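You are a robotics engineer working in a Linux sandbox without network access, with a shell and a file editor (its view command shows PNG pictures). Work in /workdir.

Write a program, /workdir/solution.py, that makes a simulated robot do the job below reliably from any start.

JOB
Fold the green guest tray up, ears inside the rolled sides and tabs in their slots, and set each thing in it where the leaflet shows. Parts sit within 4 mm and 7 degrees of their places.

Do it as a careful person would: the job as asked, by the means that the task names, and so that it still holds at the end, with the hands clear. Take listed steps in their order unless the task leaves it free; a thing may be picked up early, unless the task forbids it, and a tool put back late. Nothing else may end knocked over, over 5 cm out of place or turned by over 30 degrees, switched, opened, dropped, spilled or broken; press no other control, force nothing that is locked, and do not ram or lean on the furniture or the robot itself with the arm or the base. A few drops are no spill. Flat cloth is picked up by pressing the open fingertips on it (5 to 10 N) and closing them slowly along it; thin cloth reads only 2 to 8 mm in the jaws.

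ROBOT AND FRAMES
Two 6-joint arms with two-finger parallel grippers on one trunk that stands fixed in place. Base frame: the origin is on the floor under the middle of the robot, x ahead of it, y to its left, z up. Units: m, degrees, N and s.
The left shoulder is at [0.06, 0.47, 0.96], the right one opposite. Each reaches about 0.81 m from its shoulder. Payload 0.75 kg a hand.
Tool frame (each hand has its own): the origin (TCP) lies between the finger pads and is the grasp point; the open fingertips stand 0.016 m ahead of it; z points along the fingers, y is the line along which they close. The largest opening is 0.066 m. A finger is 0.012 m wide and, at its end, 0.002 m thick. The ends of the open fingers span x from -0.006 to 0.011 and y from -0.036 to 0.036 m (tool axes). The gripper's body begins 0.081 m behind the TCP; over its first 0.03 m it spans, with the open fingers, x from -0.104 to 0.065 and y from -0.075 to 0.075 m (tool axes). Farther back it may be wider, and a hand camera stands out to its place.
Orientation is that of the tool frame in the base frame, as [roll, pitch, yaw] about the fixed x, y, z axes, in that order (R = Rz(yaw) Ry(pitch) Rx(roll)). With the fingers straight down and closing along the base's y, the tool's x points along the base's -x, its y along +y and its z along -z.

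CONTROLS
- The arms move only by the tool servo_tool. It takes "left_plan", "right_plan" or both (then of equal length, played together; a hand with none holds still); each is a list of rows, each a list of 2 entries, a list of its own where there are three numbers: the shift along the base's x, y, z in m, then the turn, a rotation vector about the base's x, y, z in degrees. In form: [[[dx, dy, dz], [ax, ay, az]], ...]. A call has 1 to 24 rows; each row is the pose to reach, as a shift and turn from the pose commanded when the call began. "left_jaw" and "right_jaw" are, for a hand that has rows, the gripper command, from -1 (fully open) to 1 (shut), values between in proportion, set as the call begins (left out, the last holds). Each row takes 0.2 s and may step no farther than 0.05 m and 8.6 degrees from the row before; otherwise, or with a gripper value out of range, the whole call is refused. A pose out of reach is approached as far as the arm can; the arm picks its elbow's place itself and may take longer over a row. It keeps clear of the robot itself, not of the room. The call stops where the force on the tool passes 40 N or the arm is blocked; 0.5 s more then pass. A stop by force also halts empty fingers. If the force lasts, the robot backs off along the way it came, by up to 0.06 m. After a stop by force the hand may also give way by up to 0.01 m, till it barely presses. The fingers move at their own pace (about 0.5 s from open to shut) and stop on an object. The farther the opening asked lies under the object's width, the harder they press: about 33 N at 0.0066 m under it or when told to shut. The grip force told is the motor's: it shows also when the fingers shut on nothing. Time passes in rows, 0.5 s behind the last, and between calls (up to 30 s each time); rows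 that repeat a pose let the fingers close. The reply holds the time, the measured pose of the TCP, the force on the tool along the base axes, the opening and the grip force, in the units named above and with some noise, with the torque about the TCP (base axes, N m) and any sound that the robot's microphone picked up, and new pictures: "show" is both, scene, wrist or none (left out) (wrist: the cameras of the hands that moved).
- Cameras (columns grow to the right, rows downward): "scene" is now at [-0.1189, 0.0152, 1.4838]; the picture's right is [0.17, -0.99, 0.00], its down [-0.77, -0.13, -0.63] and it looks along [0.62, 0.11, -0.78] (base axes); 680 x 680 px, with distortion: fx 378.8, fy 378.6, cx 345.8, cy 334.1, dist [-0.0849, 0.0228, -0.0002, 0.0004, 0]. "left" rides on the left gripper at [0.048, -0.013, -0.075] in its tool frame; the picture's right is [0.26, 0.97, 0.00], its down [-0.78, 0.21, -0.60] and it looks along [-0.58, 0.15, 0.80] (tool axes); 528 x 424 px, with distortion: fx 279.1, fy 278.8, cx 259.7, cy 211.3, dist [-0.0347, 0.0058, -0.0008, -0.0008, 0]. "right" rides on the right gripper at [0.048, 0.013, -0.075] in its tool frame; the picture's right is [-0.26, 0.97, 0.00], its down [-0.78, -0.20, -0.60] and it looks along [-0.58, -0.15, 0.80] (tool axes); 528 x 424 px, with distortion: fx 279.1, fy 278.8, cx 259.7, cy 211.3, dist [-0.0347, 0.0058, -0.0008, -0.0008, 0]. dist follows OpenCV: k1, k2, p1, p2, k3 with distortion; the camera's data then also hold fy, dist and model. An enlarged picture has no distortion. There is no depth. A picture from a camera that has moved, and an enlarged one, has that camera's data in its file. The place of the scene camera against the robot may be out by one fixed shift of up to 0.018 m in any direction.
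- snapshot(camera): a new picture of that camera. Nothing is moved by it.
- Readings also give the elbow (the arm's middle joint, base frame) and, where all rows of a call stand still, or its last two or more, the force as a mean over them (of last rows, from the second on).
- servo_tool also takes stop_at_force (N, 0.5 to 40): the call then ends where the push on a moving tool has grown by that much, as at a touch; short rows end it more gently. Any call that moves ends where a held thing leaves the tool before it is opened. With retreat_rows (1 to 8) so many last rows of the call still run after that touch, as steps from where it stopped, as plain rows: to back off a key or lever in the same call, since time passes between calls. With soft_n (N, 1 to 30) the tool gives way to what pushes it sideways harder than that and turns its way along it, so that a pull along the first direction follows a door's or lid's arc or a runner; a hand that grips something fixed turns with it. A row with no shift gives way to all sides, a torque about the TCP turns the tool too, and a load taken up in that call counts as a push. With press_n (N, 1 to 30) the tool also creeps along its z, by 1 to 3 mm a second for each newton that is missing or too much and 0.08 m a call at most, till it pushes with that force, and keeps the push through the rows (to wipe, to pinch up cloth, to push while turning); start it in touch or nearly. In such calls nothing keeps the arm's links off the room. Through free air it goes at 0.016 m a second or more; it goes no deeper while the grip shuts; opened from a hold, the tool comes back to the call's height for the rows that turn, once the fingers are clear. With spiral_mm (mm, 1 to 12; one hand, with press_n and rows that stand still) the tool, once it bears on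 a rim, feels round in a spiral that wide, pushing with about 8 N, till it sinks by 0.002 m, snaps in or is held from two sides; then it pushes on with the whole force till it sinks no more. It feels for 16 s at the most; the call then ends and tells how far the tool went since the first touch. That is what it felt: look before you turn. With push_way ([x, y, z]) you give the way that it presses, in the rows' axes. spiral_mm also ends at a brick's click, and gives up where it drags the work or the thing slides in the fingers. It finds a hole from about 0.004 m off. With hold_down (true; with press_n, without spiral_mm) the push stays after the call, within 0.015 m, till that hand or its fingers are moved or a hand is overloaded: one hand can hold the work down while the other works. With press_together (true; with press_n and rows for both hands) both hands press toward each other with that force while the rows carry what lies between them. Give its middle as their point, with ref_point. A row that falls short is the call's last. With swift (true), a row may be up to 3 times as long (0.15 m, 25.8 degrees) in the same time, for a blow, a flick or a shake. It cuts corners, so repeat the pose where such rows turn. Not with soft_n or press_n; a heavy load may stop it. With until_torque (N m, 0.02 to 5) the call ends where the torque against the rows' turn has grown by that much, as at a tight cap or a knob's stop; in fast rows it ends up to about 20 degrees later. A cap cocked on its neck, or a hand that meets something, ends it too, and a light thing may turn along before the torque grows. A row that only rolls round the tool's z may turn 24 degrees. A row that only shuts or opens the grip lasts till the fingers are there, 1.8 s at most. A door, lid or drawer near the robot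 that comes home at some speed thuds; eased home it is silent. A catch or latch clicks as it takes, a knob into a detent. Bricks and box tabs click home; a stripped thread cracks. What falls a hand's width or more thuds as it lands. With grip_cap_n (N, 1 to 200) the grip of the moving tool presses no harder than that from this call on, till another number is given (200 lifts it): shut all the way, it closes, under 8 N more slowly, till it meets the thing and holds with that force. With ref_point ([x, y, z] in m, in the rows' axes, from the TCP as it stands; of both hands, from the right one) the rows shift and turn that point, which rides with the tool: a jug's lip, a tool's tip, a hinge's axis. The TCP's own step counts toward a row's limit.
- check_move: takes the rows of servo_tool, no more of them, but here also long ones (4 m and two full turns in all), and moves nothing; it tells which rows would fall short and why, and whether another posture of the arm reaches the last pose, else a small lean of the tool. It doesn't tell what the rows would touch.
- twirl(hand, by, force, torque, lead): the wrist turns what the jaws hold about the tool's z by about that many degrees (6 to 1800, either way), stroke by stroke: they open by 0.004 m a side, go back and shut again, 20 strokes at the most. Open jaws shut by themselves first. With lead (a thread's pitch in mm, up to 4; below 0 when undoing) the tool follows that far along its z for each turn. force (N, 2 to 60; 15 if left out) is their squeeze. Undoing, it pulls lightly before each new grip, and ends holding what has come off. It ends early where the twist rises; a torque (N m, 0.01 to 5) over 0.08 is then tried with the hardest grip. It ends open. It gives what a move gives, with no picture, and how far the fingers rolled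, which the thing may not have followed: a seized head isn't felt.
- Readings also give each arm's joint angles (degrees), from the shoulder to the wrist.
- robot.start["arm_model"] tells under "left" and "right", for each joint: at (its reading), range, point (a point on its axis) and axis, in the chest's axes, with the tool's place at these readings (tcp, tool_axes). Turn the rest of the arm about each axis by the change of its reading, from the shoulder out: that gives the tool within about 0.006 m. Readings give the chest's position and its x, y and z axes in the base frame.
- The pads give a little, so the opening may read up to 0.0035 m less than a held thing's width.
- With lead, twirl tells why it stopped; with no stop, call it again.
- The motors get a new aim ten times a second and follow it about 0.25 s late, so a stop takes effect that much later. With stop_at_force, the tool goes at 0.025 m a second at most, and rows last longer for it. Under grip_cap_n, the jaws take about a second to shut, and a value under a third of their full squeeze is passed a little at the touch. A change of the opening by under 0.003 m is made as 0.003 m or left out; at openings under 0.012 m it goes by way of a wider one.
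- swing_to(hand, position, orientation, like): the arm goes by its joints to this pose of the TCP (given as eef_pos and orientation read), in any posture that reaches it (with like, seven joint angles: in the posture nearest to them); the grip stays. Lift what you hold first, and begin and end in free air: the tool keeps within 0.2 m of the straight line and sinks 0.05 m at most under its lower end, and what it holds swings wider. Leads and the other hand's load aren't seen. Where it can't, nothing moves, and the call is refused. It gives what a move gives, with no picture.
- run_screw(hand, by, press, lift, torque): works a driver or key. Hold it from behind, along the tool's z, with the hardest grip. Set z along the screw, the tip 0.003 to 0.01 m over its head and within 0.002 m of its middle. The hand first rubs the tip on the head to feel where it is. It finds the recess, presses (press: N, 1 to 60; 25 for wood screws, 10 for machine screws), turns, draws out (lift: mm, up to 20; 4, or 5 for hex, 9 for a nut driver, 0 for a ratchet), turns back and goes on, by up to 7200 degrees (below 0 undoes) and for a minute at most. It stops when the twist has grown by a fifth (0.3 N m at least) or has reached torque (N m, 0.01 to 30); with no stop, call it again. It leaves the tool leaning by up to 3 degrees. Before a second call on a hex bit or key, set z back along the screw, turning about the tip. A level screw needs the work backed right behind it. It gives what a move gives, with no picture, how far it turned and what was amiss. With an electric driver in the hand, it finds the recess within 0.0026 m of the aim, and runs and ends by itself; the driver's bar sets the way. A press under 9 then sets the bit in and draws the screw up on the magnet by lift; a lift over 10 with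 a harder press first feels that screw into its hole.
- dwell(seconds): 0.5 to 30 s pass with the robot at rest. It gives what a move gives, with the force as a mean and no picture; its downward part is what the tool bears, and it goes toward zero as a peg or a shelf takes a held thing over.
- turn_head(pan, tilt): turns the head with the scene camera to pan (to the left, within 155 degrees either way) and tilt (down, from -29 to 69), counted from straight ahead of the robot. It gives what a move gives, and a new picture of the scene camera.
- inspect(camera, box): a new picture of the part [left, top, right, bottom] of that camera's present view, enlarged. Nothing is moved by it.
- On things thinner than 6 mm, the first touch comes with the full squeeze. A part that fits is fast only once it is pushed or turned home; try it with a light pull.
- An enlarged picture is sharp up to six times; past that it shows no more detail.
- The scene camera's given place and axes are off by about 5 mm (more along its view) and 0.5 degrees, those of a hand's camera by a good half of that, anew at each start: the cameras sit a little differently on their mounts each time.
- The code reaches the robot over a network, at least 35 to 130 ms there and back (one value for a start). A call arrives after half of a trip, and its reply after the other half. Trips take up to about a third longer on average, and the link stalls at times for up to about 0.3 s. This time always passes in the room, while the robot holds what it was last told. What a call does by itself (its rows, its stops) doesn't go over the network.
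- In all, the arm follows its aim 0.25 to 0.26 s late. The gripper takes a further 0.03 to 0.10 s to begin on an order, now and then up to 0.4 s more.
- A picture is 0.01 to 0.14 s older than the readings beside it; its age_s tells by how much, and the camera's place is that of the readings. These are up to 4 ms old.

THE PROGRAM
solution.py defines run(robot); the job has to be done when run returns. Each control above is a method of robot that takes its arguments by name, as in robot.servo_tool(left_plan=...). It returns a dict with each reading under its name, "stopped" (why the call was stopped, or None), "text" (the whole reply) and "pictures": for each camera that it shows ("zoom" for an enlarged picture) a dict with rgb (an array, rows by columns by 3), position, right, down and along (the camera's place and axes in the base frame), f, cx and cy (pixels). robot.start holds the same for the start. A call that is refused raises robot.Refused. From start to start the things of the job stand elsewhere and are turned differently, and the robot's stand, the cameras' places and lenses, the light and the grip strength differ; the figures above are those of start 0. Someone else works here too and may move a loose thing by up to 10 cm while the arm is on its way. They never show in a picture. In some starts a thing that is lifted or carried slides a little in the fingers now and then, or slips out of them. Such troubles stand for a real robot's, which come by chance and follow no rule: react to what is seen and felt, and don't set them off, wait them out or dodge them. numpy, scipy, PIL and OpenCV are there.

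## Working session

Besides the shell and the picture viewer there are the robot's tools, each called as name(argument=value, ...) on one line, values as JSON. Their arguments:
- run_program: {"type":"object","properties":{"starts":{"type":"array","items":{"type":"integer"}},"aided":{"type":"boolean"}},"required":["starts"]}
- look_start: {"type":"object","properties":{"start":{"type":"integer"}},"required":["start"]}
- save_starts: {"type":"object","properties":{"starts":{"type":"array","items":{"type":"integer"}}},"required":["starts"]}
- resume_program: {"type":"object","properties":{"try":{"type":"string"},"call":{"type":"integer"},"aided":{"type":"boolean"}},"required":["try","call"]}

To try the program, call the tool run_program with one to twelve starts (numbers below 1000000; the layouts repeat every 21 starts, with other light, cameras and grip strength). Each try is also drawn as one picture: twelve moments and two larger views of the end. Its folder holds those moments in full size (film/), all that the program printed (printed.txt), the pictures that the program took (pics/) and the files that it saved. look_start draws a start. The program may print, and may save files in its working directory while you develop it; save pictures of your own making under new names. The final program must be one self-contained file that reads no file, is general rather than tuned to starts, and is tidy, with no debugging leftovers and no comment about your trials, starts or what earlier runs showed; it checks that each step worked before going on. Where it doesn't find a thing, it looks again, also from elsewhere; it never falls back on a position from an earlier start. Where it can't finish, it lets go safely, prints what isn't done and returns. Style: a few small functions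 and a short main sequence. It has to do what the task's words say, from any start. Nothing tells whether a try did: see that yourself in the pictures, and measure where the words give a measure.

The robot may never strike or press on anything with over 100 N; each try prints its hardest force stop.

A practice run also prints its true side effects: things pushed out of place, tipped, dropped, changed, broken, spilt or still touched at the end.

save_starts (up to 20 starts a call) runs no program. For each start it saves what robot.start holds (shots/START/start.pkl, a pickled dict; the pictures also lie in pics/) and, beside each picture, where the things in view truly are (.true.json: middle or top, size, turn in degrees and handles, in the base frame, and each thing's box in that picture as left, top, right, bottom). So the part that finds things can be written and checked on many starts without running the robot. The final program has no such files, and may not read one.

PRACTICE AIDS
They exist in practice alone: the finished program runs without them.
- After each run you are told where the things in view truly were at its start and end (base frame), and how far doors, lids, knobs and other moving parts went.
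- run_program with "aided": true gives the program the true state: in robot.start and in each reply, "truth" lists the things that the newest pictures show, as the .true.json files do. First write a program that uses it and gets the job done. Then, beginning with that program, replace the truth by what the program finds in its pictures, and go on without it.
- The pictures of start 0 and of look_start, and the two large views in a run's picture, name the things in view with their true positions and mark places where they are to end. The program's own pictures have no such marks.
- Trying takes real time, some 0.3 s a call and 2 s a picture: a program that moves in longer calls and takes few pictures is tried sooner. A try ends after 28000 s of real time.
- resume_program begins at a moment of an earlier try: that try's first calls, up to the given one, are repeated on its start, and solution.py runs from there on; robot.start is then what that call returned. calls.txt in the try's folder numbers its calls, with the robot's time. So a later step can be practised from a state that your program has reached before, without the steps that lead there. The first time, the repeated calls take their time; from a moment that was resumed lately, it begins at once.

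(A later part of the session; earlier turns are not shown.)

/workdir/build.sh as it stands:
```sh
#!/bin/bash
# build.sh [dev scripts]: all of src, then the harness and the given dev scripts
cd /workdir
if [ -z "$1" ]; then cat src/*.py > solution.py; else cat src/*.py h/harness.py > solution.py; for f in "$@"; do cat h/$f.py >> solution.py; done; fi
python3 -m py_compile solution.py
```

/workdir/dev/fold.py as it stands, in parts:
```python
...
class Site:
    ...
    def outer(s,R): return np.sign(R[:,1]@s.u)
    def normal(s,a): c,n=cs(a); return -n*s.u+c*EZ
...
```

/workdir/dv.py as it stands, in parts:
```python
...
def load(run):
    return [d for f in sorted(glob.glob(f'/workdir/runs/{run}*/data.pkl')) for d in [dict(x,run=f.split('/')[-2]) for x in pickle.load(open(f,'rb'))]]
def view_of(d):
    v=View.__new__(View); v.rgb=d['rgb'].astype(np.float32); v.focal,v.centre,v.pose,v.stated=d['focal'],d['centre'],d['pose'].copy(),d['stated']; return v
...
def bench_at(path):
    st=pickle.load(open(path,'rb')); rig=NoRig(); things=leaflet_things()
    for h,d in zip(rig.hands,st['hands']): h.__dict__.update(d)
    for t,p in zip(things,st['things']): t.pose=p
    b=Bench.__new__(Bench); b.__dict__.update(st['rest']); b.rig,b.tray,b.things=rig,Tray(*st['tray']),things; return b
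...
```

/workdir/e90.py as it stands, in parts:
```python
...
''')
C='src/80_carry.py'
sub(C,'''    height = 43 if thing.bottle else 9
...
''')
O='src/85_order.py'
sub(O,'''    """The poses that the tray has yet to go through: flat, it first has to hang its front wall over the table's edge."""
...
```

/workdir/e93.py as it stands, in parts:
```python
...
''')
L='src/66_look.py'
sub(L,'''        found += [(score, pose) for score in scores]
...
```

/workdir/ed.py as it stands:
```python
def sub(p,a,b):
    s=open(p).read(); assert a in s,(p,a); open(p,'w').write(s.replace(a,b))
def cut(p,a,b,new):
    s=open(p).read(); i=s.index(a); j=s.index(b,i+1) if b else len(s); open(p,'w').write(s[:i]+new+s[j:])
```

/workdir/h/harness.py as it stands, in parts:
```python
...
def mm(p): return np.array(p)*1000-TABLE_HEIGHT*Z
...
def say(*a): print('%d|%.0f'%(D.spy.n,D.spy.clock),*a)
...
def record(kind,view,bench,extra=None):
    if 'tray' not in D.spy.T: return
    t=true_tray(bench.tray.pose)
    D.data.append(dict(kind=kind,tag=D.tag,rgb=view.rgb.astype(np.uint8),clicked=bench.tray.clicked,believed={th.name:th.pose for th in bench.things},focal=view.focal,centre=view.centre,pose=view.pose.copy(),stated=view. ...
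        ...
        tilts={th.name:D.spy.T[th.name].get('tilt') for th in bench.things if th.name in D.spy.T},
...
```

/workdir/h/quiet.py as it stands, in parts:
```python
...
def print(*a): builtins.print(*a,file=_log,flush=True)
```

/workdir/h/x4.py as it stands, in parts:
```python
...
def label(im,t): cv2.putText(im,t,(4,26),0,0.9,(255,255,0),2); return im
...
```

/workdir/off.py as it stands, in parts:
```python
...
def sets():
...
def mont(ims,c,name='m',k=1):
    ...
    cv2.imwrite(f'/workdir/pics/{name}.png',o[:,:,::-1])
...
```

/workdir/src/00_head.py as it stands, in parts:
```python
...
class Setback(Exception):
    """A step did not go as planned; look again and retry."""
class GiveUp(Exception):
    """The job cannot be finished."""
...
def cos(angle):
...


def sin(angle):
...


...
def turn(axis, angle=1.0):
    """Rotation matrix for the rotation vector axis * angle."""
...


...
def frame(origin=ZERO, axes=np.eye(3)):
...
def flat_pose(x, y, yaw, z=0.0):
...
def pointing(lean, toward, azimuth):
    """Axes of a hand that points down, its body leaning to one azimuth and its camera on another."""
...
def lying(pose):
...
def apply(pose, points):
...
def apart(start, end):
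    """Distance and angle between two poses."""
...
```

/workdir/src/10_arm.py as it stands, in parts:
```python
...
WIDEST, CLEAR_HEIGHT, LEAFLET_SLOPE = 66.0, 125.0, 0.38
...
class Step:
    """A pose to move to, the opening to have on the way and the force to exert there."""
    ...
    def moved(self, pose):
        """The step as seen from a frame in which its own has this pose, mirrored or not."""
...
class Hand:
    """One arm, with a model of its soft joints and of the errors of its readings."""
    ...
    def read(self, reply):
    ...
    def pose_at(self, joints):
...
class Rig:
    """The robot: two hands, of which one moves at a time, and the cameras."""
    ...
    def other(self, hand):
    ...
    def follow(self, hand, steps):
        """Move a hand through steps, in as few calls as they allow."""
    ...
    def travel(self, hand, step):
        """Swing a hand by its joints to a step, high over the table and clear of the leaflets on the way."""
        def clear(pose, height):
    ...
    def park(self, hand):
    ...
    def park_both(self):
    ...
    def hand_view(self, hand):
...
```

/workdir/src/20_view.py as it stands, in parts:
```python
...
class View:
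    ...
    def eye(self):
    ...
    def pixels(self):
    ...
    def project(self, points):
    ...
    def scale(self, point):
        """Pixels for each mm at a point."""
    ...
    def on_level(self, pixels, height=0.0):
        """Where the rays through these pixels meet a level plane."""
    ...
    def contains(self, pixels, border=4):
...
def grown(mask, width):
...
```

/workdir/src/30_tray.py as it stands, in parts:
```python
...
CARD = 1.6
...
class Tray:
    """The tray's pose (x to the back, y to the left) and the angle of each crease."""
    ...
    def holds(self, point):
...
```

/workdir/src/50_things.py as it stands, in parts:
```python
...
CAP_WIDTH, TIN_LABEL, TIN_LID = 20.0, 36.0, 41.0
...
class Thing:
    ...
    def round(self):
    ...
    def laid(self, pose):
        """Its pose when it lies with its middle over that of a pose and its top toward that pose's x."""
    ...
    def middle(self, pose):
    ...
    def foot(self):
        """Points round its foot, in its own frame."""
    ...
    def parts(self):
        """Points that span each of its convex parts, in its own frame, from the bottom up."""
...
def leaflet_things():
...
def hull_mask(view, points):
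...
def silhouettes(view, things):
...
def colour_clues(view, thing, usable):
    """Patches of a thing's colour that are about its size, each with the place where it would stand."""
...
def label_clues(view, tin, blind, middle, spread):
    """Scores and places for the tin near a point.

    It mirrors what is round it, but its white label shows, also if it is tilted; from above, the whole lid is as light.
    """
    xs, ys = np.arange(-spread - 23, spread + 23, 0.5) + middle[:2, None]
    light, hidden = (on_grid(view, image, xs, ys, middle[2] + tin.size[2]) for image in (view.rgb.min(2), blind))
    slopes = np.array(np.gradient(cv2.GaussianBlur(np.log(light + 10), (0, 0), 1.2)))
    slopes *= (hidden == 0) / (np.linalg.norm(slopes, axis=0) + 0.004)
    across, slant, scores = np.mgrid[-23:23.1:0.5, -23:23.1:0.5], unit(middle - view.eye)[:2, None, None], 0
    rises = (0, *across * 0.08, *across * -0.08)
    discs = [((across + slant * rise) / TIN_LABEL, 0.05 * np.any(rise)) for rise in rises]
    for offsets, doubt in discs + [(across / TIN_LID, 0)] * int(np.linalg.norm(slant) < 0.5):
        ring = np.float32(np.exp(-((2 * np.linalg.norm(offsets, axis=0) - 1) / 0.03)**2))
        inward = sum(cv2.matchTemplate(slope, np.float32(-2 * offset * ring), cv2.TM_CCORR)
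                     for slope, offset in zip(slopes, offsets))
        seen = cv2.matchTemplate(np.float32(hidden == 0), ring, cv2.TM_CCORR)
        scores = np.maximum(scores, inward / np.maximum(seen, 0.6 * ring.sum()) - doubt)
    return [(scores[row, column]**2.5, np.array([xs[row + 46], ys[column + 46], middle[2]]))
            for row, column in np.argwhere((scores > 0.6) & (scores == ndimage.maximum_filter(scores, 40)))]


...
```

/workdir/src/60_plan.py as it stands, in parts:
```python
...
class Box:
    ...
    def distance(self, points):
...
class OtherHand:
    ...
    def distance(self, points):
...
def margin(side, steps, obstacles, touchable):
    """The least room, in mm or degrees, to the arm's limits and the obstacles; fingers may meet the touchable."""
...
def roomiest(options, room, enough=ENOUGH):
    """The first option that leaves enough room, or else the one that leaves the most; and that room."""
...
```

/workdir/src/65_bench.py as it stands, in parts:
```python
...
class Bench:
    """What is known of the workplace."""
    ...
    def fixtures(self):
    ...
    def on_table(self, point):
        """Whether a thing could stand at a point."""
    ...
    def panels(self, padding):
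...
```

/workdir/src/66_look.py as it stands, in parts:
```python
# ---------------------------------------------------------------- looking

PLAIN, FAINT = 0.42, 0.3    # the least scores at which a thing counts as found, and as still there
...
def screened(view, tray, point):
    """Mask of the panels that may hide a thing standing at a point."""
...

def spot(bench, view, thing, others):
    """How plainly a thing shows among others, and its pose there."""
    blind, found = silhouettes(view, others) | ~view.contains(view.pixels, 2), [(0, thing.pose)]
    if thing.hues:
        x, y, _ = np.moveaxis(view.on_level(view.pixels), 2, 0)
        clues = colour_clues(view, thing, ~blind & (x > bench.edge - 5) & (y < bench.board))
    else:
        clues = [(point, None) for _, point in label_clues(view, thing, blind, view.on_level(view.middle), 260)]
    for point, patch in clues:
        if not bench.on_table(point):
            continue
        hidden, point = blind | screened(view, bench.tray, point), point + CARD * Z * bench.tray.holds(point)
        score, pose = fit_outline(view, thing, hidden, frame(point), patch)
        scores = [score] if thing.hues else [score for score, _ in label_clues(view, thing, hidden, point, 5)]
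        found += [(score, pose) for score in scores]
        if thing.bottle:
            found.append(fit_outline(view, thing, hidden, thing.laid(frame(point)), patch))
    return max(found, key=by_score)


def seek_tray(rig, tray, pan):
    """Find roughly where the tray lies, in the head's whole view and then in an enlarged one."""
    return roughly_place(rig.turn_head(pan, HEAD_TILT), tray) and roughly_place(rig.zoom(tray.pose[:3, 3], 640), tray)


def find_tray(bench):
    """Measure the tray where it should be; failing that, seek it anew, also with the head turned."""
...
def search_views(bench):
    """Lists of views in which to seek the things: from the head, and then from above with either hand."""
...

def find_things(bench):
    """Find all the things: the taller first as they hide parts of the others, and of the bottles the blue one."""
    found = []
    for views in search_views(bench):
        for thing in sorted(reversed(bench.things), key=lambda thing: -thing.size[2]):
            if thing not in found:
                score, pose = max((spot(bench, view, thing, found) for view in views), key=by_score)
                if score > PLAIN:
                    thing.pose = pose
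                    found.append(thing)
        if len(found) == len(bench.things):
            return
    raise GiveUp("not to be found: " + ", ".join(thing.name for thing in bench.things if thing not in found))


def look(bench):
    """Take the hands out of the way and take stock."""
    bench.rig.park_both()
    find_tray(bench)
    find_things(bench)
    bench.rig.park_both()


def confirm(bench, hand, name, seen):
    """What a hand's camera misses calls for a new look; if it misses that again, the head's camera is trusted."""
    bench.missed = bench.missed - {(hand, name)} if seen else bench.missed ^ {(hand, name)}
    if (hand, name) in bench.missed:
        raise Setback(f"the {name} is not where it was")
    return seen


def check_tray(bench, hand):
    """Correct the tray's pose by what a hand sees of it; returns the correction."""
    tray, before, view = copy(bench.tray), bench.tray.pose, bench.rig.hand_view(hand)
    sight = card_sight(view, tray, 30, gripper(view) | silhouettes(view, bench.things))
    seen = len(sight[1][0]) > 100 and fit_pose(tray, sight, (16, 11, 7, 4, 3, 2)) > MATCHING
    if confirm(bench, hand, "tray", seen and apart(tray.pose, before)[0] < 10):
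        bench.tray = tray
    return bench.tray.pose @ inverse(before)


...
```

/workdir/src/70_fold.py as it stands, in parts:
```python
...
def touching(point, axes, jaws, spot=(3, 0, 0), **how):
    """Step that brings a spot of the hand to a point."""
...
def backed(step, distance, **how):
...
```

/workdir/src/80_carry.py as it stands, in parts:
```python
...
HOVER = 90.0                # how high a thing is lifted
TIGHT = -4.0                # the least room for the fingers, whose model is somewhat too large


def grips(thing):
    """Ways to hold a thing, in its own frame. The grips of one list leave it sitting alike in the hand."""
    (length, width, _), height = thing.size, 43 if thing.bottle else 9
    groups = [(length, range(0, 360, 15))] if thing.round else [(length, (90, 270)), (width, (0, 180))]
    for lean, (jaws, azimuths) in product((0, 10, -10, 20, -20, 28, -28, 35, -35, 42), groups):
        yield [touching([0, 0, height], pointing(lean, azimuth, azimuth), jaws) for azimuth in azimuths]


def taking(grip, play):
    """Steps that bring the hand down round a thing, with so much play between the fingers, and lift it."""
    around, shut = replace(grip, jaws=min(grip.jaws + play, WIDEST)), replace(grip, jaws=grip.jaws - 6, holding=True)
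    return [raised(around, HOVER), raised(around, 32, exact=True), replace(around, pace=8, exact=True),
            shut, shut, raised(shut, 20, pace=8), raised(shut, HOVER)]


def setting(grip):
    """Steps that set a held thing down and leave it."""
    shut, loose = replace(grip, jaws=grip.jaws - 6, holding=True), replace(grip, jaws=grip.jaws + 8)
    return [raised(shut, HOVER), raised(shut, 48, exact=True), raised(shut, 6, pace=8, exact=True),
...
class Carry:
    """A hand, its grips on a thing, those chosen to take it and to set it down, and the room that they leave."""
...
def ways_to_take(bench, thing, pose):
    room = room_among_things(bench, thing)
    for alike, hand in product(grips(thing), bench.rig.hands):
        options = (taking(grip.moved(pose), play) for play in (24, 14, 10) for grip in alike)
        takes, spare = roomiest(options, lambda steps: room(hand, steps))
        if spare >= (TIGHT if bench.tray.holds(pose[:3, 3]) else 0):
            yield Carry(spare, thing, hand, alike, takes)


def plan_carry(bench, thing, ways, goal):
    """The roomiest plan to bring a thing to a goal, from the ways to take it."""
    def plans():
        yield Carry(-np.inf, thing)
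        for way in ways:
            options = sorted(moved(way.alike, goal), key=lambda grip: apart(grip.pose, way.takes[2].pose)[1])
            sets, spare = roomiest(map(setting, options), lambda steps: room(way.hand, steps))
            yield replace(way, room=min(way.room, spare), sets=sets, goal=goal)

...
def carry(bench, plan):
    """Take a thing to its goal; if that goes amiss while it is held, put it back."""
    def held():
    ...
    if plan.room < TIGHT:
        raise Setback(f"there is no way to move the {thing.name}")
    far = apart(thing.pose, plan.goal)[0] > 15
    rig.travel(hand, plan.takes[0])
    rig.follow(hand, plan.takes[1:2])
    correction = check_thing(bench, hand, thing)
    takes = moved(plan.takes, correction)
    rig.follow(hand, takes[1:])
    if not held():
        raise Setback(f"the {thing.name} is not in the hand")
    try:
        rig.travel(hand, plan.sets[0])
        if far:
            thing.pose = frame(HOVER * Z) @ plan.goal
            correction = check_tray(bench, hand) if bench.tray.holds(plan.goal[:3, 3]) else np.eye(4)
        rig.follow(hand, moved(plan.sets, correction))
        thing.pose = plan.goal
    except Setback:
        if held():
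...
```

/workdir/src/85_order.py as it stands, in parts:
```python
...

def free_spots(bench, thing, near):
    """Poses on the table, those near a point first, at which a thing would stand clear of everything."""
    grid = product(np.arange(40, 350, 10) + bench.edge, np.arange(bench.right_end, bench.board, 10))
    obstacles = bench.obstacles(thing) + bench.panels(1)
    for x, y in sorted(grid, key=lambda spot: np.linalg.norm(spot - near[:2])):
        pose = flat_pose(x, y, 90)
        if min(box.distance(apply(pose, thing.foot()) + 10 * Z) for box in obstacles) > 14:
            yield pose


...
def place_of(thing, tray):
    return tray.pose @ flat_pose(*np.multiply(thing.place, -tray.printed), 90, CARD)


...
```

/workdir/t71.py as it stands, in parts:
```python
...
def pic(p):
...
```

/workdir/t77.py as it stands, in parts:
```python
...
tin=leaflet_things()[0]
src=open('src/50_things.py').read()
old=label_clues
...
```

```bash
cd /workdir && cat > e94.py <<'E'
from ed import *
H='src/50_things.py'
sub(H,'[(across / TIN_LID, 0)] * int(np.linalg.norm(slant) < 0.5):','[(across / TIN_LID, 0)]:')
sub(H,'''    It mirrors what is round it, but its white label shows, also if it is tilted; from above, the whole lid is as light.
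''','''    It mirrors what is round it, but its white label shows, also if it is tilted; in glare the whole lid is as light.
''')
E
python3 e94.py; cat > t78.py <<'E'
exec(open('dv.py').read())
from multiprocessing import Pool
_fo=fit_outline; LOG=[]
def fit_outline(v,th,*a):
    r=_fo(v,th,*a); LOG.append((th.name,lying(r[1]),r[0])); return r
def bench_of(d):
    things=leaflet_things()
    for t in things: t.pose=d['believed'][t.name]
    return Bench(None,Tray(*d['belief']),things,*d['room'])
def one(run):
    D=load(run); out=[]; S=[k for k,d in enumerate(D) if d['kind']=='scene']
    for k in S[:1]+S[5::4]+S[-1:]:
        d=D[k]; b=bench_of(d); views=[view_of(e) for e in D[k+1:k+3] if e['kind']=='tile']; found=[]; LOG.clear(); t0=time.process_time()
        for th in sorted(reversed(b.things),key=lambda t:-t.size[2]):
            s,p=max((spot(b,v,th,found) for v in views),key=by_score); th.pose=p; found.append(th); e=(p-d['things'][th.name])[:2,3]
            ly=max([0]+[q for n,l,q in LOG if n==th.name and l]); up=max([0]+[q for n,l,q in LOG if n==th.name and not l])
            out.append((th.name,s,*e,up-ly,ly,time.process_time()-t0))
            if s<0.47 or np.linalg.norm(e)>3 or up-ly<0.05: print(d['run'],d['n'],th.name,'%.2f up %.2f ly %.2f'%(s,up,ly),e,flush=True)
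    return out
runs=[f.split('/')[-2] for r in sys.argv[1:] for f in sorted(glob.glob('runs/%s*/data.pkl'%r))]
with Pool(2) as p: E=sum(p.map(one,runs),[])
for n in sorted({e[0] for e in E}):
    A=np.array([e[1:] for e in E if e[0]==n]); print(n,len(A),'mean',A.mean(0),'sd',A.std(0)[1:3],'min',A.min(0)[[0,3]])
E
export OMP_NUM_THREADS=1 OPENBLAS_NUM_THREADS=1; time python3 t78.py 071 069
```

```text
< truncated: earlier output is in /tmp/bash_jobs.1000/f6b94f691704/stdout >
ly 0.71 [-15.71   5.96]
071_start59 362 mouthwash 0.69 up 0.57 ly 0.69 [-15.52   2.8 ]
071_start59 362 hand lotion 0.68 up 0.56 ly 0.68 [-9.85 -7.72]
071_start59 471 mouthwash 0.70 up 0.57 ly 0.70 [-15.35   3.08]
071_start57 62 hand lotion 0.57 up 0.50 ly 0.57 [-19.4   -7.25]
069_start21 158 mouthwash 0.66 up 0.53 ly 0.66 [-14.53   5.1 ]
071_start57 153 hand lotion 0.56 up 0.52 ly 0.56 [-19.2   -7.73]
069_start21 269 mouthwash 0.66 up 0.53 ly 0.66 [-14.53   5.11]
071_start57 261 hand lotion 0.56 up 0.51 ly 0.56 [-18.84  -9.  ]
069_start21 359 mouthwash 0.66 up 0.54 ly 0.66 [-14.51   5.12]
069_start21 461 mouthwash 0.66 up 0.54 ly 0.66 [-14.52   5.07]
071_start57 358 hand lotion 0.57 up 0.52 ly 0.57 [-18.81  -9.32]
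071_start57 483 hand lotion 0.55 up 0.50 ly 0.55 [-19.32  -8.05]
069_start22 62 mouthwash 0.69 up 0.56 ly 0.69 [-16.07   2.74]
069_start22 151 mouthwash 0.69 up 0.54 ly 0.69 [-16.02   2.75]
069_start33 61 mouthwash 0.64 up 0.58 ly 0.64 [-16.82   5.25]
069_start33 61 hand lotion 0.55 up 0.49 ly 0.55 [-9.69 -5.26]
069_start22 244 mouthwash 0.68 up 0.58 ly 0.68 [-16.13   2.47]
069_start33 167 mouthwash 0.73 up 0.62 ly 0.73 [-13.88   6.06]
069_start22 347 mouthwash 0.69 up 0.55 ly 0.69 [-16.05   2.77]
069_start33 265 mouthwash 0.73 up 0.62 ly 0.73 [-13.89   6.06]
069_start22 434 mouthwash 0.68 up 0.55 ly 0.68 [-16.09   2.46]
069_start33 354 mouthwash 0.74 up 0.62 ly 0.74 [-13.87   6.07]
069_start22 533 mouthwash 0.68 up 0.55 ly 0.68 [-16.01   2.75]
069_start33 464 mouthwash 0.73 up 0.63 ly 0.73 [-13.87   6.08]
069_start37 59 mouthwash 0.62 up 0.62 ly 0.62 [0.76 1.  ]
069_start37 59 hand lotion 0.61 up 0.53 ly 0.61 [-14.88  -7.83]
069_start37 156 mouthwash 0.62 up 0.62 ly 0.62 [-10.47   5.26]
069_start37 156 hand lotion 0.62 up 0.51 ly 0.62 [-14.69  -7.77]
069_start35 60 hand lotion 0.58 up 0.58 ly 0.55 [-0.83  0.59]
069_start37 261 mouthwash 0.62 up 0.62 ly 0.62 [-10.44   5.27]
069_start37 261 hand lotion 0.62 up 0.53 ly 0.62 [-14.87  -7.79]
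069_start35 149 hand lotion 0.57 up 0.57 ly 0.54 [-0.81  0.6 ]
069_start37 359 mouthwash 0.62 up 0.62 ly 0.62 [0.7  1.03]
069_start37 359 hand lotion 0.62 up 0.52 ly 0.62 [-14.81  -7.85]
069_start35 246 hand lotion 0.57 up 0.57 ly 0.54 [-0.87  0.59]
069_start35 319 hand lotion 0.57 up 0.57 ly 0.54 [-1.42  0.19]
069_start39 61 mouthwash 0.64 up 0.62 ly 0.64 [-17.2    9.15]
069_start39 61 cotton pad box 0.69 up 0.69 ly 0.00 [-3.23  0.07]
069_start35 566 cotton pad box 0.00 up 0.00 ly 0.00 [ 0.53 -0.63]
069_start39 165 mouthwash 0.63 up 0.58 ly 0.63 [-16.9   9.3]
069_start39 165 cotton pad box 0.69 up 0.69 ly 0.00 [-3.11 -0.07]
069_start35 611 cotton pad box 0.00 up 0.00 ly 0.00 [ 0.42 -0.49]
069_start39 273 mouthwash 0.63 up 0.62 ly 0.63 [-17.25   9.14]
069_start39 273 cotton pad box 0.67 up 0.67 ly 0.00 [-3.02  0.17]
069_start39 346 mouthwash 0.63 up 0.58 ly 0.63 [-17.42   9.16]
069_start39 464 mouthwash 0.64 up 0.62 ly 0.64 [-17.37   9.14]
069_start39 464 cotton pad box 0.69 up 0.69 ly 0.00 [-3.1  -0.01]
069_start39 571 mouthwash 0.64 up 0.58 ly 0.64 [-17.43   9.13]
069_start39 571 cotton pad box 0.70 up 0.70 ly 0.00 [-3.23  0.13]
069_start40 62 mouthwash 0.59 up 0.50 ly 0.59 [-4.24  3.99]
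069_start40 62 lip balm tin 0.84 up 0.55 ly 0.00 [-3.05 -0.03]
069_start40 171 mouthwash 0.60 up 0.51 ly 0.60 [-4.38  3.73]
069_start40 171 guest soap 0.71 up 0.71 ly 0.00 [-3.04 -0.39]
069_start40 171 lip balm tin 0.84 up 0.55 ly 0.00 [-3.13  0.03]
069_start40 276 mouthwash 0.59 up 0.49 ly 0.59 [-4.41  3.73]
069_start40 276 lip balm tin 0.84 up 0.55 ly 0.00 [-3.1   0.02]
069_start40 358 mouthwash 0.60 up 0.50 ly 0.60 [-4.4   3.72]
069_start40 358 guest soap 0.70 up 0.70 ly 0.00 [-3.05 -0.58]
069_start40 358 lip balm tin 0.84 up 0.56 ly 0.00 [-3.14 -0.04]
069_start40 473 mouthwash 0.60 up 0.50 ly 0.60 [-4.46  3.77]
069_start40 564 mouthwash 0.59 up 0.49 ly 0.59 [-4.17  4.03]
069_start40 564 guest soap 0.70 up 0.70 ly 0.00 [-3.04 -0.36]
069_start40 662 mouthwash 0.36 up 0.11 ly 0.36 [-24.71  10.11]
Still running in the background as job /tmp/bash_jobs.1000/f6b94f691704 (pid 12457).
```

```bash
cd /workdir && kill -- -$(cat /tmp/bash_jobs.1000/f6b94f691704/pid); cat > t79.py <<'E'
exec(open('t71.py').read().split("if __name__")[0])
def over(v,th,pose,im,col):
    masks=np.logical_or.accumulate(np.dstack([hull_mask(v,apply(pose,p)) for p in th.parts()[::-1]]),2)
    for k in range(masks.shape[2]):
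        m=masks[...,k]; im[m&grown(~m,1)&((v.pixels.sum(2)%3)==0)]=col
def big(v,P,n=300,size=110):
    w=copy(v); k=n/(size*v.scale(P)); u=v.project(P); w.focal=v.focal*k; w.centre=(v.centre-u)*k+n/2
    w.rgb=cv2.warpAffine(v.rgb,np.c_[np.eye(2)*k,n/2-u*k],(n,n),flags=cv2.INTER_CUBIC); return w
if __name__=='__main__':
  ims=[]
  for f,k in (('074_start69/pics/106_zoom',2),('074_start69/pics/083_zoom',2),('074_start69/pics/105_zoom',1),('074_start76/pics/649_zoom',2)):
    v=pic('runs/'+f); th=leaflet_things()[k]; blind=~v.contains(v.pixels,2)
    p,patch=max(((p,q) for p,q in colour_clues(v,th,~blind) if p[0]<600 and p[1]<260),key=lambda c:c[1].sum())
    w=big(v,p+20*Z); row=[]
    for start in (frame(p),th.laid(frame(p))):
        s,pose=fit_outline(v,th,blind,start,patch); im=np.clip(w.rgb,0,255).astype(np.uint8).copy(); over(w,th,pose,im,(255,0,0)); ims.append(label(im,'%.2f'%s))
  mont(ims,4)
E
python3 t79.py
```

```text
bash: kill: (-12457) - No such process
```

View /workdir/pics/m.png

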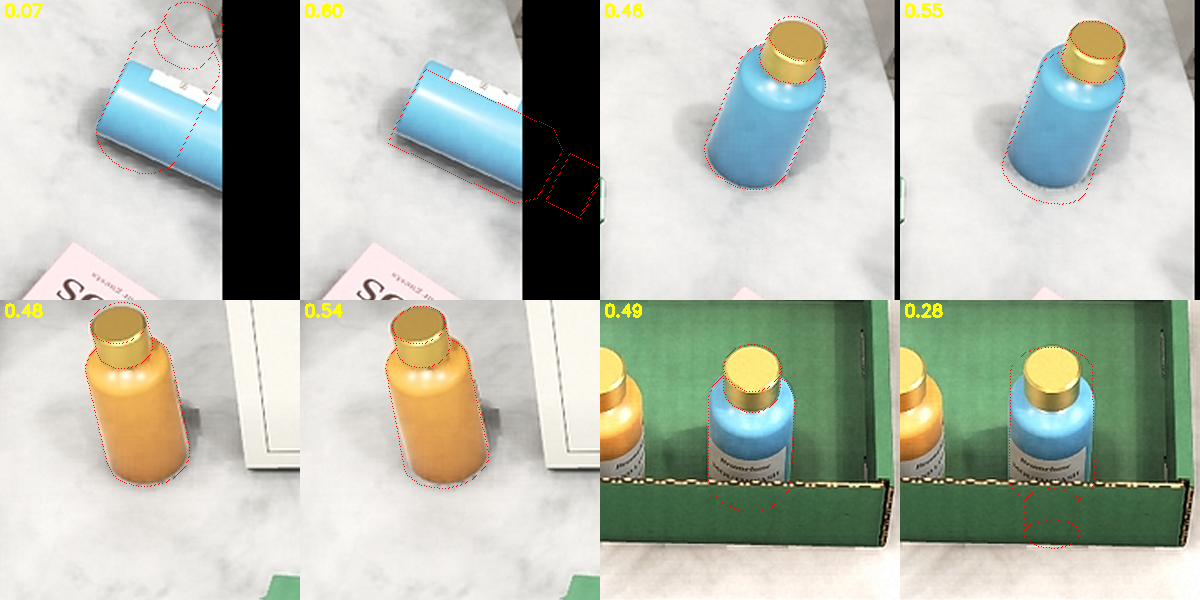

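```bash
cd /workdir && tail -5 /tmp/bash_jobs.1000/f6b94f691704/stdout | cut -c1-200; grep "tin" /tmp/bash_jobs.1000/f6b94f691704/stdout | cut -c1-100 | head -20; cat > e95.py <<'E'
from ed import *
L='src/66_look.py'
cut(L,'def spot(','def seek_tray','''def spot(bench, view, thing, others, laid):
    """How plainly a thing shows among others, upright or laid on its side, and its pose there."""
    blind, found = silhouettes(view, others) | ~view.contains(view.pixels, 2), [(0, thing.pose)]
    if thing.hues:
        x, y, _ = np.moveaxis(view.on_level(view.pixels), 2, 0)
        clues = colour_clues(view, thing, ~blind & (x > bench.edge - 5) & (y < bench.board))
    else:
        clues = [(point, None) for _, point in label_clues(view, thing, blind, view.on_level(view.middle), 260)]
    for point, patch in clues:
        if not bench.on_table(point):
            continue
        hidden, point = blind | screened(view, bench.tray, point), point + CARD * Z * bench.tray.holds(point)
        score, pose = fit_outline(view, thing, hidden, thing.laid(frame(point)) if laid else frame(point), patch)
        scores = [score] if thing.hues else [score for score, _ in label_clues(view, thing, hidden, point, 5)]
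        found += [(score, pose) for score in scores]
    return max(found, key=by_score)


''')
cut(L,'def find_things(','def confirm','''def find_things(bench):
    """Find all the things: the taller first as they hide parts of the others, and of the bottles the blue one."""
    found = []
    for views in search_views(bench):
        for thing, laid in product(sorted(reversed(bench.things), key=lambda thing: -thing.size[2]), (False, True)):
            if thing not in found and (thing.bottle or not laid):
                score, pose = max((spot(bench, view, thing, found, laid) for view in views), key=by_score)
                if score > PLAIN:
                    thing.pose = pose
                    found.append(thing)
        if len(found) == len(bench.things):
            return
    raise GiveUp("not to be found: " + ", ".join(thing.name for thing in bench.things if thing not in found))


def view_from_above(bench, point):
    """A hand's view of a point, as steep as the arms' reach allows."""
    options = ((hand, backed(touching(point, pointing(lean, 150 * hand.side, azimuth), WIDEST, -12 * X), 160))
               for lean, azimuth, hand in product((0, 12, 24, 36), (90, -90, 135, -135, 180), bench.rig.hands))
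    hand, step = roomiest(options, lambda option: margin(option[0].side, option[1:], bench.fixtures(), []))[0]
    bench.rig.travel(hand, step)
    view = bench.rig.hand_view(hand)
    bench.rig.park(hand)
    return view


def check_bottle(bench, bottle):
    """Tell from above whether a bottle stands or lies: to the head the one can look like the other."""
    view = view_from_above(bench, bottle.middle(bottle.pose))
    others = [other for other in bench.things if other.bottle and other is not bottle]
    score, pose = max((spot(bench, view, bottle, others, laid) for laid in (False, True)), key=by_score)
    if score > FAINT:
        bottle.pose = pose


def look(bench):
    """Take the hands out of the way and take stock."""
    bottles = {thing: thing.pose for thing in bench.things if thing.bottle}
    bench.rig.park_both()
    find_tray(bench)
    find_things(bench)
    bench.rig.park_both()
    for bottle, before in bottles.items():
        missed = any(name == bottle.name for _, name in bench.missed)
        if missed or lying(before) or lying(bottle.pose) or apart(before, bottle.pose)[0] > 12:
            check_bottle(bench, bottle)


''')
C='src/80_carry.py'
cut(C,'def grips(','def taking(','''def grips(thing):
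    """Ways to hold a thing, in its own frame. The grips of one list leave it sitting alike in the hand."""
    length, width, _ = thing.size
    if lying(thing.pose):
        leans, height, depth = (50, 60, 40, 70, 90, 105), 38, 5
    else:
        leans, height, depth = (0, 10, 20, 28, 35, 42), 43 if thing.bottle else 9, 0
    groups = [(length, range(0, 360, 15))] if thing.round else [(length, (90, 270)), (width, (0, 180))]
    for lean, (jaws, azimuths) in product(dict.fromkeys(np.outer(leans, (1, -1)).flat), groups):
        yield [touching(height * Z, pointing(lean, azimuth, azimuth), jaws, (3, 0, -depth)) for azimuth in azimuths]


def from_the_top(alike, pose):
    """Those of the grips on a thing at a pose in which the hand points down and closes level."""
    return [grip for grip in moved(alike, pose) if grip.pose[2, 2] < -0.2 and abs(grip.pose[2, 1]) < 0.1]


''')
sub(C,'''(taking(grip.moved(pose), play) for play in (24, 14, 10) for grip in alike)''','''(taking(grip, play) for play in (24, 14, 10) for grip in from_the_top(alike, pose))''')
sub(C,'sorted(moved(way.alike, goal), key','sorted(from_the_top(way.alike, goal), key')
sub(C,'''    if not held():
        raise Setback(''','''    if not held():
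        thing.pose = thing.pose @ flat_pose(0, 0, 90)       # a box may have been seen crosswise
        raise Setback(''')
O='src/85_order.py'
cut(O,'def free_spots(','# ------','''def free_spots(bench, thing, near, posture):
    """Poses on the table, those near a point first, at which a thing would be clear of everything."""
    grid = product(np.arange(40, 350, 10) + bench.edge, np.arange(bench.right_end, bench.board, 10))
    obstacles, points = bench.obstacles(thing) + bench.panels(1), np.vstack([thing.foot() + 10 * Z, *thing.parts()])
    for x, y in sorted(grid, key=lambda spot: np.linalg.norm(spot - near[:2])):
        pose = flat_pose(x, y, 0) @ posture
        if min(box.distance(apply(pose, points)) for box in obstacles) > 14:
            yield pose


def plan_aside(bench, thing, near, suits, posture=flat_pose(0, 0, 90)):
    """A plan to carry a thing to a free spot that suits, or its nearest neighbour away if it cannot be taken."""
    ways = list(ways_to_take(bench, thing, thing.pose))
    if not ways:
        crowded = thing.pose
        thing = sorted(bench.things, key=lambda other: apart(other.pose, crowded)[0])[1]
        ways, suits = list(ways_to_take(bench, thing, thing.pose)), lambda spot: apart(spot, crowded)[0] > 150
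    spots = islice(filter(suits, free_spots(bench, thing, near, posture)), 40 * bool(ways))
    plans = (plan_carry(bench, thing, ways, spot) for spot in spots)
    enough = min(max((way.room for way in ways), default=0), 5)
    return roomiest(plans, lambda plan: plan.room, enough)[0] or Carry(-np.inf, thing)


def stand_up(bench, bottle):
    """Stand a fallen bottle up; if no grip allows that, lay it down elsewhere with its cap toward the robot."""
    def suits(spot):
        return bench.right_end + 25 < spot[1, 3] and apart(spot, bottle.pose)[0] > 20

    near = bottle.middle(bottle.pose)
    plan = plan_aside(bench, bottle, near, suits)
    if plan.room < 1:
        turning = plan_aside(bench, bottle, near, suits, bottle.laid(flat_pose(0, 0, 180)))
        plan = max(plan, turning, key=lambda plan: plan.room)
    carry(bench, plan)


''')
sub(O,'''    look(bench)
    if not bench.tray.finished:''','''    look(bench)
    fallen = [thing for thing in bench.things if lying(thing.pose)]
    if fallen:
        stand_up(bench, fallen[0])
    elif not bench.tray.finished:''')
E
python3 e95.py; sed -n '/^def restore/,$p' h/harness.py | tail -n +9
```

```text
cotton pad box 113 mean [ 0.62 -0.82  0.37  0.62  0.    5.84] sd [1.14 0.6 ] min [0. 0.]
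guest soap 113 mean [ 0.7  -0.54 -0.35  0.7   0.    7.61] sd [1.29 0.6 ] min [0.54 0.54]
hand lotion 113 mean [ 0.6  -3.19 -1.54  0.1   0.47  4.1 ] sd [5.72 2.88] min [ 0.49 -0.14]
lip balm tin 113 mean [ 0.89 -0.43 -0.08  0.62  0.    9.32] sd [1.26 0.52] min [0.7  0.49]
mouthwash 113 mean [ 0.64 -6.76  2.8   0.04  0.56  1.99] sd [7.39 2.84] min [ 0.36 -0.25]
071_start40 64 lip balm tin 0.84 up 0.55 ly 0.00 [-3.07 -0.01]
071_start40 150 lip balm tin 0.84 up 0.56 ly 0.00 [-3.08 -0.03]
071_start40 249 lip balm tin 0.84 up 0.56 ly 0.00 [-3.08 -0.  ]
071_start40 342 lip balm tin 0.84 up 0.53 ly 0.00 [-3.21 -0.15]
071_start40 457 lip balm tin 0.84 up 0.56 ly 0.00 [-3.3  -0.05]
069_start40 62 lip balm tin 0.84 up 0.55 ly 0.00 [-3.05 -0.03]
069_start40 171 lip balm tin 0.84 up 0.55 ly 0.00 [-3.13  0.03]
069_start40 276 lip balm tin 0.84 up 0.55 ly 0.00 [-3.1   0.02]
069_start40 358 lip balm tin 0.84 up 0.56 ly 0.00 [-3.14 -0.04]
lip balm tin 113 mean [ 0.89 -0.43 -0.08  0.62  0.    9.32] sd [1.26 0.52] min [0.7  0.49]
    b=Bench.__new__(Bench); b.__dict__.update(st['rest']); b.rig,b.tray,b.things=rig,Tray(*st['tray']),things; rig.back=b.edge+230; D.E=st['E']; spy.n=st['n']; spy.T={**st['T'],**spy.T}
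    return b
def traced(f):
    def g(bench,*a):
        D.tag=f.__name__+''.join(' '+(x.thing.name if isinstance(x,Carry) else str(x)) for x in a if isinstance(x,(int,list,Carry))); checkpoint(bench); say('>',D.tag,'%s r%.0f %s'%(pxy(a[0].goal),a[0].room,a[0].hand.name[0]) if f.__name__=='carry' and a[0].hand else ''); return f(bench,*a)
    return g
for _n in 'slide shift fold_wall crease_back_wall fold_ear crease_end roll_end carry'.split(): globals()[_n]=traced(globals()[_n])
_make=Bench.make
def make(self,move):
    if move.room<2: say('  room %.0f'%move.room,move.side)
    return _make(self,move)
Bench.make=make
_settle=Rig.settle; D.settles=[]
def settle(self,hand,step):
    e0=apart(hand.pose,step.pose); n=D.spy.n; _settle(self,hand,step); D.settles.append((*e0,*apart(hand.pose,step.pose),D.spy.n-n,hand.joints[4],hand.joints[2],D.spy.n))
Rig.settle=settle
def dump(): pickle.dump(D.data,open('data.pkl','wb')); pickle.dump(D.settles,open('settles.pkl','wb'))
```

```bash
cd /workdir && python3 - <<'E'
from ed import *
sub('dv.py',"Tray(*st['tray'])","Tray(*st['tray'][:3],printed=st['tray'][-1])")
sub('h/harness.py',"Tray(*st['tray'])","Tray(*st['tray'][:3],printed=st['tray'][-1])")
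sub('h/watch.py',"    say(o)\n    for th","    say(o,*['%s lying %s'%(t.name,t.pose[:3,2]) for t in b.things if lying(t.pose)])\n    for th")
E
cat > t80.py <<'E'
exec(open('dv.py').read())
from multiprocessing import Pool
class NoRig:
    def __init__(s):
        s.hands=[Hand.__new__(Hand) for _ in 'lr']
def carry(b,p): b.last=p
def one(a):
    run,k=a; rng=np.random.default_rng(k); cks=sorted(glob.glob(run+'/ck*.pkl'),key=lambda f:int(f.split('ck')[-1][:-4]))
    b=bench_at(cks[rng.choice([0,len(cks)-7,len(cks)-5])]); th=b.things[1+k%2]; t0=time.process_time()
    for _ in range(500):
        c=th.pose[:2,3]+rng.normal(0,35,2); P=th.laid(flat_pose(*c,rng.uniform(0,360))); pts=apply(P,np.vstack(th.parts()))
        if min(x.distance(pts) for x in b.obstacles(th)+b.panels(0))>0 and c[0]>b.edge+10 and c[1]>b.right_end-40: break
    else: return 'none'
    th.pose=P; o='%s %s dir %.0f:'%(run[-7:],c.round(),np.degrees(np.arctan2(P[1,2],P[0,2])))
    for _ in range(3):
        stand_up(b,th); p=b.last
        if p.room<TIGHT: o+=' FAIL'; break
        g=p.sets[3].pose; o+=' [%s %s r%.0f lean %.0f/%.0f]'%(p.thing.name[:4],'lay' if lying(p.goal) else 'up',p.room,np.degrees(np.arccos(-p.takes[2].pose[2,2])),np.degrees(np.arccos(-g[2,2])))
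        p.thing.pose=p.goal
        if not lying(th.pose): break
    return o+' %.0fs'%(time.process_time()-t0)
runs=sorted(glob.glob('runs/071_*'))
with Pool(2) as p:
    for o in p.imap(one,[(runs[k%10],k) for k in range(int(sys.argv[1]))]): print(o,flush=True)
E
export OMP_NUM_THREADS=1 OPENBLAS_NUM_THREADS=1; timeout 560 python3 t80.py 30
```

```text
start31 [701. 289.] dir 6: [gues up r5 lean 10/10] [gues up r5 lean 10/10] [gues up r5 lean 10/10] 4s
start40 [ 657. -331.] dir 10: [cott up r8 lean 0/0] [cott up r8 lean 0/0] [cott up r8 lean 0/0] 4s
start44 [427. -12.] dir 33: [hand lay r-2 lean 0/0] [hand up r2 lean 20/70] 18s
start45 [ 491. -176.] dir -150: [mout up r8 lean 20/70] 4s
start47 [416.  32.] dir 29: [hand lay r8 lean 15/15] [hand up r5 lean 30/60] 28s
start48 [ 372. -298.] dir 103: [mout up r6 lean 20/70] 1s
start50 [581. 225.] dir -117: [hand lay r5 lean 15/15] [hand up r6 lean 40/50] 2smultiprocessing.pool.RemoteTraceback: 
"""
Traceback (most recent call last):
  File "/workdir/t80.py", line 9, in one
    b=bench_at(cks[rng.choice([0,len(cks)-7,len(cks)-5])]); th=b.things[1+k%2]; t0=time.process_time()
               ~~~^^^^^^^^^^^^^^^^^^^^^^^^^^^^^^^^^^^^^^^
IndexError: list index out of range
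"""

The above exception was the direct cause of the following exception:

Traceback (most recent call last):
  File "/workdir/t80.py", line 24, in <module>
    for o in p.imap(one,[(runs[k%10],k) for k in range(int(sys.argv[1]))]): print(o,flush=True)
             ~~~~~~^^^^^^^^^^^^^^^^^^^^^^^^^^^^^^^^^^^^^^^^^^^^^^^^^^^^^^^
IndexError: list index out of range
```

```bash
cd /workdir && python3 - <<'E'
from ed import *
C='src/80_carry.py'; O='src/85_order.py'
sub(C,'(50, 60, 40, 70, 90, 105), 38, 5','(50, 60, 40, 70, 90, 110, 130), 38, 5')
sub(C,'abs(grip.pose[2, 1]) < 0.1]','abs(grip.pose[2, 1]) < 0.3]')
sub(C,'points down and closes level','points down and closes about level')
cut(O,'def stand_up(','# ------','''def stand_up(bench, bottle):
    """Stand a fallen bottle up; if no grip allows that, lay it down nearer, its cap toward the robot if it can be."""
    def suits(spot):
        return bench.right_end + 25 < spot[1, 3] and apart(spot, bottle.pose)[0] > 20

    near = np.array([bench.edge + 110, bottle.pose[1, 3]])
    postures = [CROSSWISE] + [bottle.laid(flat_pose(0, 0, yaw)) for yaw in (180, 90, -90, 0)]
    plans = (plan_aside(bench, bottle, near, suits, posture) for posture in postures)
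    carry(bench, roomiest(plans, lambda plan: plan.room, 0)[0])


''')
sub(O,'posture=flat_pose(0, 0, 90)','posture=CROSSWISE')
sub(O,'flat_pose(*np.multiply(thing.place, -tray.printed), 90, CARD)','flat_pose(*np.multiply(thing.place, -tray.printed), 0, CARD) @ CROSSWISE')
sub(C,'thing.pose @ flat_pose(0, 0, 90)       # a box may have been seen crosswise','thing.pose @ CROSSWISE     # a box may have been seen the wrong way round')
sub(C,'''TIGHT = -4.0 ''','''CROSSWISE = flat_pose(0, 0, 90)
TIGHT = -4.0 ''')
sub('t80.py',"runs=sorted(glob.glob('runs/071_*'))","runs=[r.replace('071_start55','069_start21') for r in sorted(glob.glob('runs/071_*'))]")
E
export OMP_NUM_THREADS=1 OPENBLAS_NUM_THREADS=1; timeout 560 python3 t80.py 40
```

```text
start31 [701. 289.] dir 6: [gues up r5 lean 10/10] [gues up r8 lean 0/0] [gues up r8 lean 0/0] 6s
start40 [ 657. -331.] dir 10: [cott up r8 lean 0/0] [cott up r8 lean 0/0] [cott up r8 lean 0/0] 6s
start44 [427. -12.] dir 33: [hand up r0 lean 33/60] 22s
start45 [ 491. -176.] dir -150: [mout up r5 lean 42/50] 1s
start47 [416.  32.] dir 29: [hand lay r7 lean 20/25] [hand up r3 lean 42/50] 61s
start48 [ 372. -298.] dir 103: [mout up r8 lean 42/50] 1s
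start50 [581. 225.] dir -117: [hand up r5 lean 42/50] 1s
start21 [500.  60.] dir 168: [hand up r8 lean 10/10] [lip  up r7 lean 20/20] [hand up r8 lean 0/0] 14s
start57 [374. -73.] dir -76: [hand lay r-1 lean 15/15] [hand up r5 lean 20/70] 38s
start59 [ 595. -175.] dir -50: [mout up r4 lean 25/70] 5s
start31 [697. 271.] dir -112: [gues up r5 lean 10/10] [gues up r8 lean 0/0] [gues up r8 lean 0/0] 3s
start40 [ 627. -363.] dir 25: [mout lay r8 lean 25/25] [mout up r8 lean 42/50] 3s
start44 [625. 189.] dir -119: [gues up r8 lean 0/0] [gues up r8 lean 0/0] [gues up r8 lean 0/0] 3s
start45 [ 473. -157.] dir 94: [mout up r8 lean 20/70] 1s
start47 [586. 234.] dir -86: [hand lay r7 lean 25/25] [hand up r7 lean 42/50] 7s
start48 [ 432. -307.] dir -101: [mout up r8 lean 40/50] 0s
start50 [576. 206.] dir 56: [hand up r4 lean 25/70] 7s
start21 [465.  58.] dir 133: [hand up r8 lean 10/10] [lip  up r7 lean 20/20] [lip  up r8 lean 0/0] 14s
start57 [381.  -1.] dir 30: [hand up r4 lean 20/70] 23s
start59 [ 590. -144.] dir 22: [mout lay r8 lean 25/20] [mout up r8 lean 40/50] 1s
start31 [704. 271.] dir 109: [gues up r5 lean 10/10] [gues up r8 lean 0/0] [gues up r8 lean 0/0] 3s
start40 [ 635. -372.] dir 152: [mout up r4 lean 25/70] 14s
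start44 [404. -43.] dir -125: [hand lay r-1 lean 15/15] [hand up r6 lean 30/60] 44s
start45 [ 414. -171.] dir 41: [mout up r5 lean 30/60] 0s
start47 [610. 149.] dir -178: [gues up r8 lean 0/0] [gues up r8 lean 0/0] [gues up r8 lean 0/0] 4s
start48 [ 418. -308.] dir 132: [mout up r8 lean 40/50] 0s
start50 [320.  28.] dir -103: [lip  up r6 lean 20/20] [lip  up r6 lean 10/10] [lip  up r6 lean 10/10] 21s
start21 [ 436. -171.] dir 116: [mout up r8 lean 42/50] 1s
start57 [480. 231.] dir 12: [hand up r6 lean 25/70] 1s
start59 [ 557. -165.] dir 95: [mout up r5 lean 25/70] 10s
start31 [710. 289.] dir -84: [gues up r5 lean 10/10] [lip  up r8 lean 0/0] [gues up r8 lean 0/0] 4s
start40 [ 646. -323.] dir 170: [cott up r8 lean 0/0] [cott up r8 lean 0/0] [cott up r8 lean 0/0] 4s
start44 [472.   2.] dir 116: [hand up r1 lean 25/70] 7s
start45 [ 561. -170.] dir 92: [mout up r4 lean 25/70] 10s
start47 [621. 183.] dir -43: [hand lay r5 lean 25/25] [hand up r7 lean 40/50] 2s
start48 [ 445. -249.] dir -19: [mout up r8 lean 42/50] 1s
start50 [616. 221.] dir 145: [hand up r1 lean 30/60] 1s
start21 [ 393. -251.] dir -107: [mout up r8 lean 40/50] 0s
start57 [480. 248.] dir 14: [hand up r1 lean 25/70] 12s
start59 [ 565. -153.] dir 110: [mout up r6 lean 25/70] 1s
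```

```bash
cd /workdir && python3 - <<'E'
from ed import *
O='src/85_order.py'
sub(O,'''    ways = list(ways_to_take(bench, thing, thing.pose))
    if not ways:
        crowded = thing.pose
        thing = sorted(bench.things, key=lambda other: apart(other.pose, crowded)[0])[1]
        ways, suits = list(ways_to_take(bench, thing, thing.pose)), lambda spot: apart(spot, crowded)[0] > 150
''','''    ways, crowded = list(ways_to_take(bench, thing, thing.pose)), thing.pose
    neighbour = sorted(bench.things, key=lambda other: apart(other.pose, crowded)[0])[1]
    if not ways and apart(neighbour.pose, crowded)[0] < 140:
        thing, posture, suits = neighbour, CROSSWISE, lambda spot: apart(spot, crowded)[0] > 150
        ways = list(ways_to_take(bench, thing, thing.pose))
''')
E
cat > h/drop.py <<'E'
RNG=np.random.default_rng(int(time.time())%1000)
_travel=Rig.travel; D.drop=None
def travel(self,hand,step):
    if step.holding and D.drop is not None:
        how,D.drop=D.drop,None
        if how=='far': _travel(self,hand,step)
        P=hand.pose_at(hand.aim); a=RNG.uniform(0,360); P=frame(P[:3,3]-15*Z,turn([cos(a),sin(a),0],D.tilt)@P[:3,:3])
        self.follow(hand,[replace(step,pose=P),Step(P,66),Step(P,66,wait=1.5)]); raise Setback('test drop')
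    return _travel(self,hand,step)
Rig.travel=travel
_cb=check_bottle
def check_bottle(b,th):
    D.views=[]; p=th.pose; D.scores={}; _cb(b,th); t=D.spy.T.get(th.name,{})
    say('  above %.2f'%D.scores.get(th.name,0),'head',lying(p),'hand',lying(th.pose),'tilt',t.get('tilt'),'err',(th.middle(th.pose)-apply(D.E,mm(t['centre']))) if D.E is not None else '')
    record('above',D.views[0],b,(th.name,p))
E
cat > h/drop1.py <<'E'
def advance(b):
    look(b); fallen=[t for t in b.things if lying(t.pose)]; D.k=getattr(D,'k',0)
    if fallen:
        D.fix=getattr(D,'fix',0)+1
        if D.fix>5: return True
        stand_up(b,fallen[0]); return False
    D.fix=0
    if D.k>=5: return True
    th=b.things[[1,2,0,3,2][D.k]]; D.k+=1; D.drop='near'; D.tilt=14 if th.bottle else 8
    near=np.array([b.edge+150,th.pose[1,3]])
    D.drop='far'; carry(b,plan_aside(b,th,near,lambda s:s[1,3]>b.right_end+40 and s[1,3]<b.board-50))
E
./build.sh watch drop drop1 quiet
```

```text
(no output)
```

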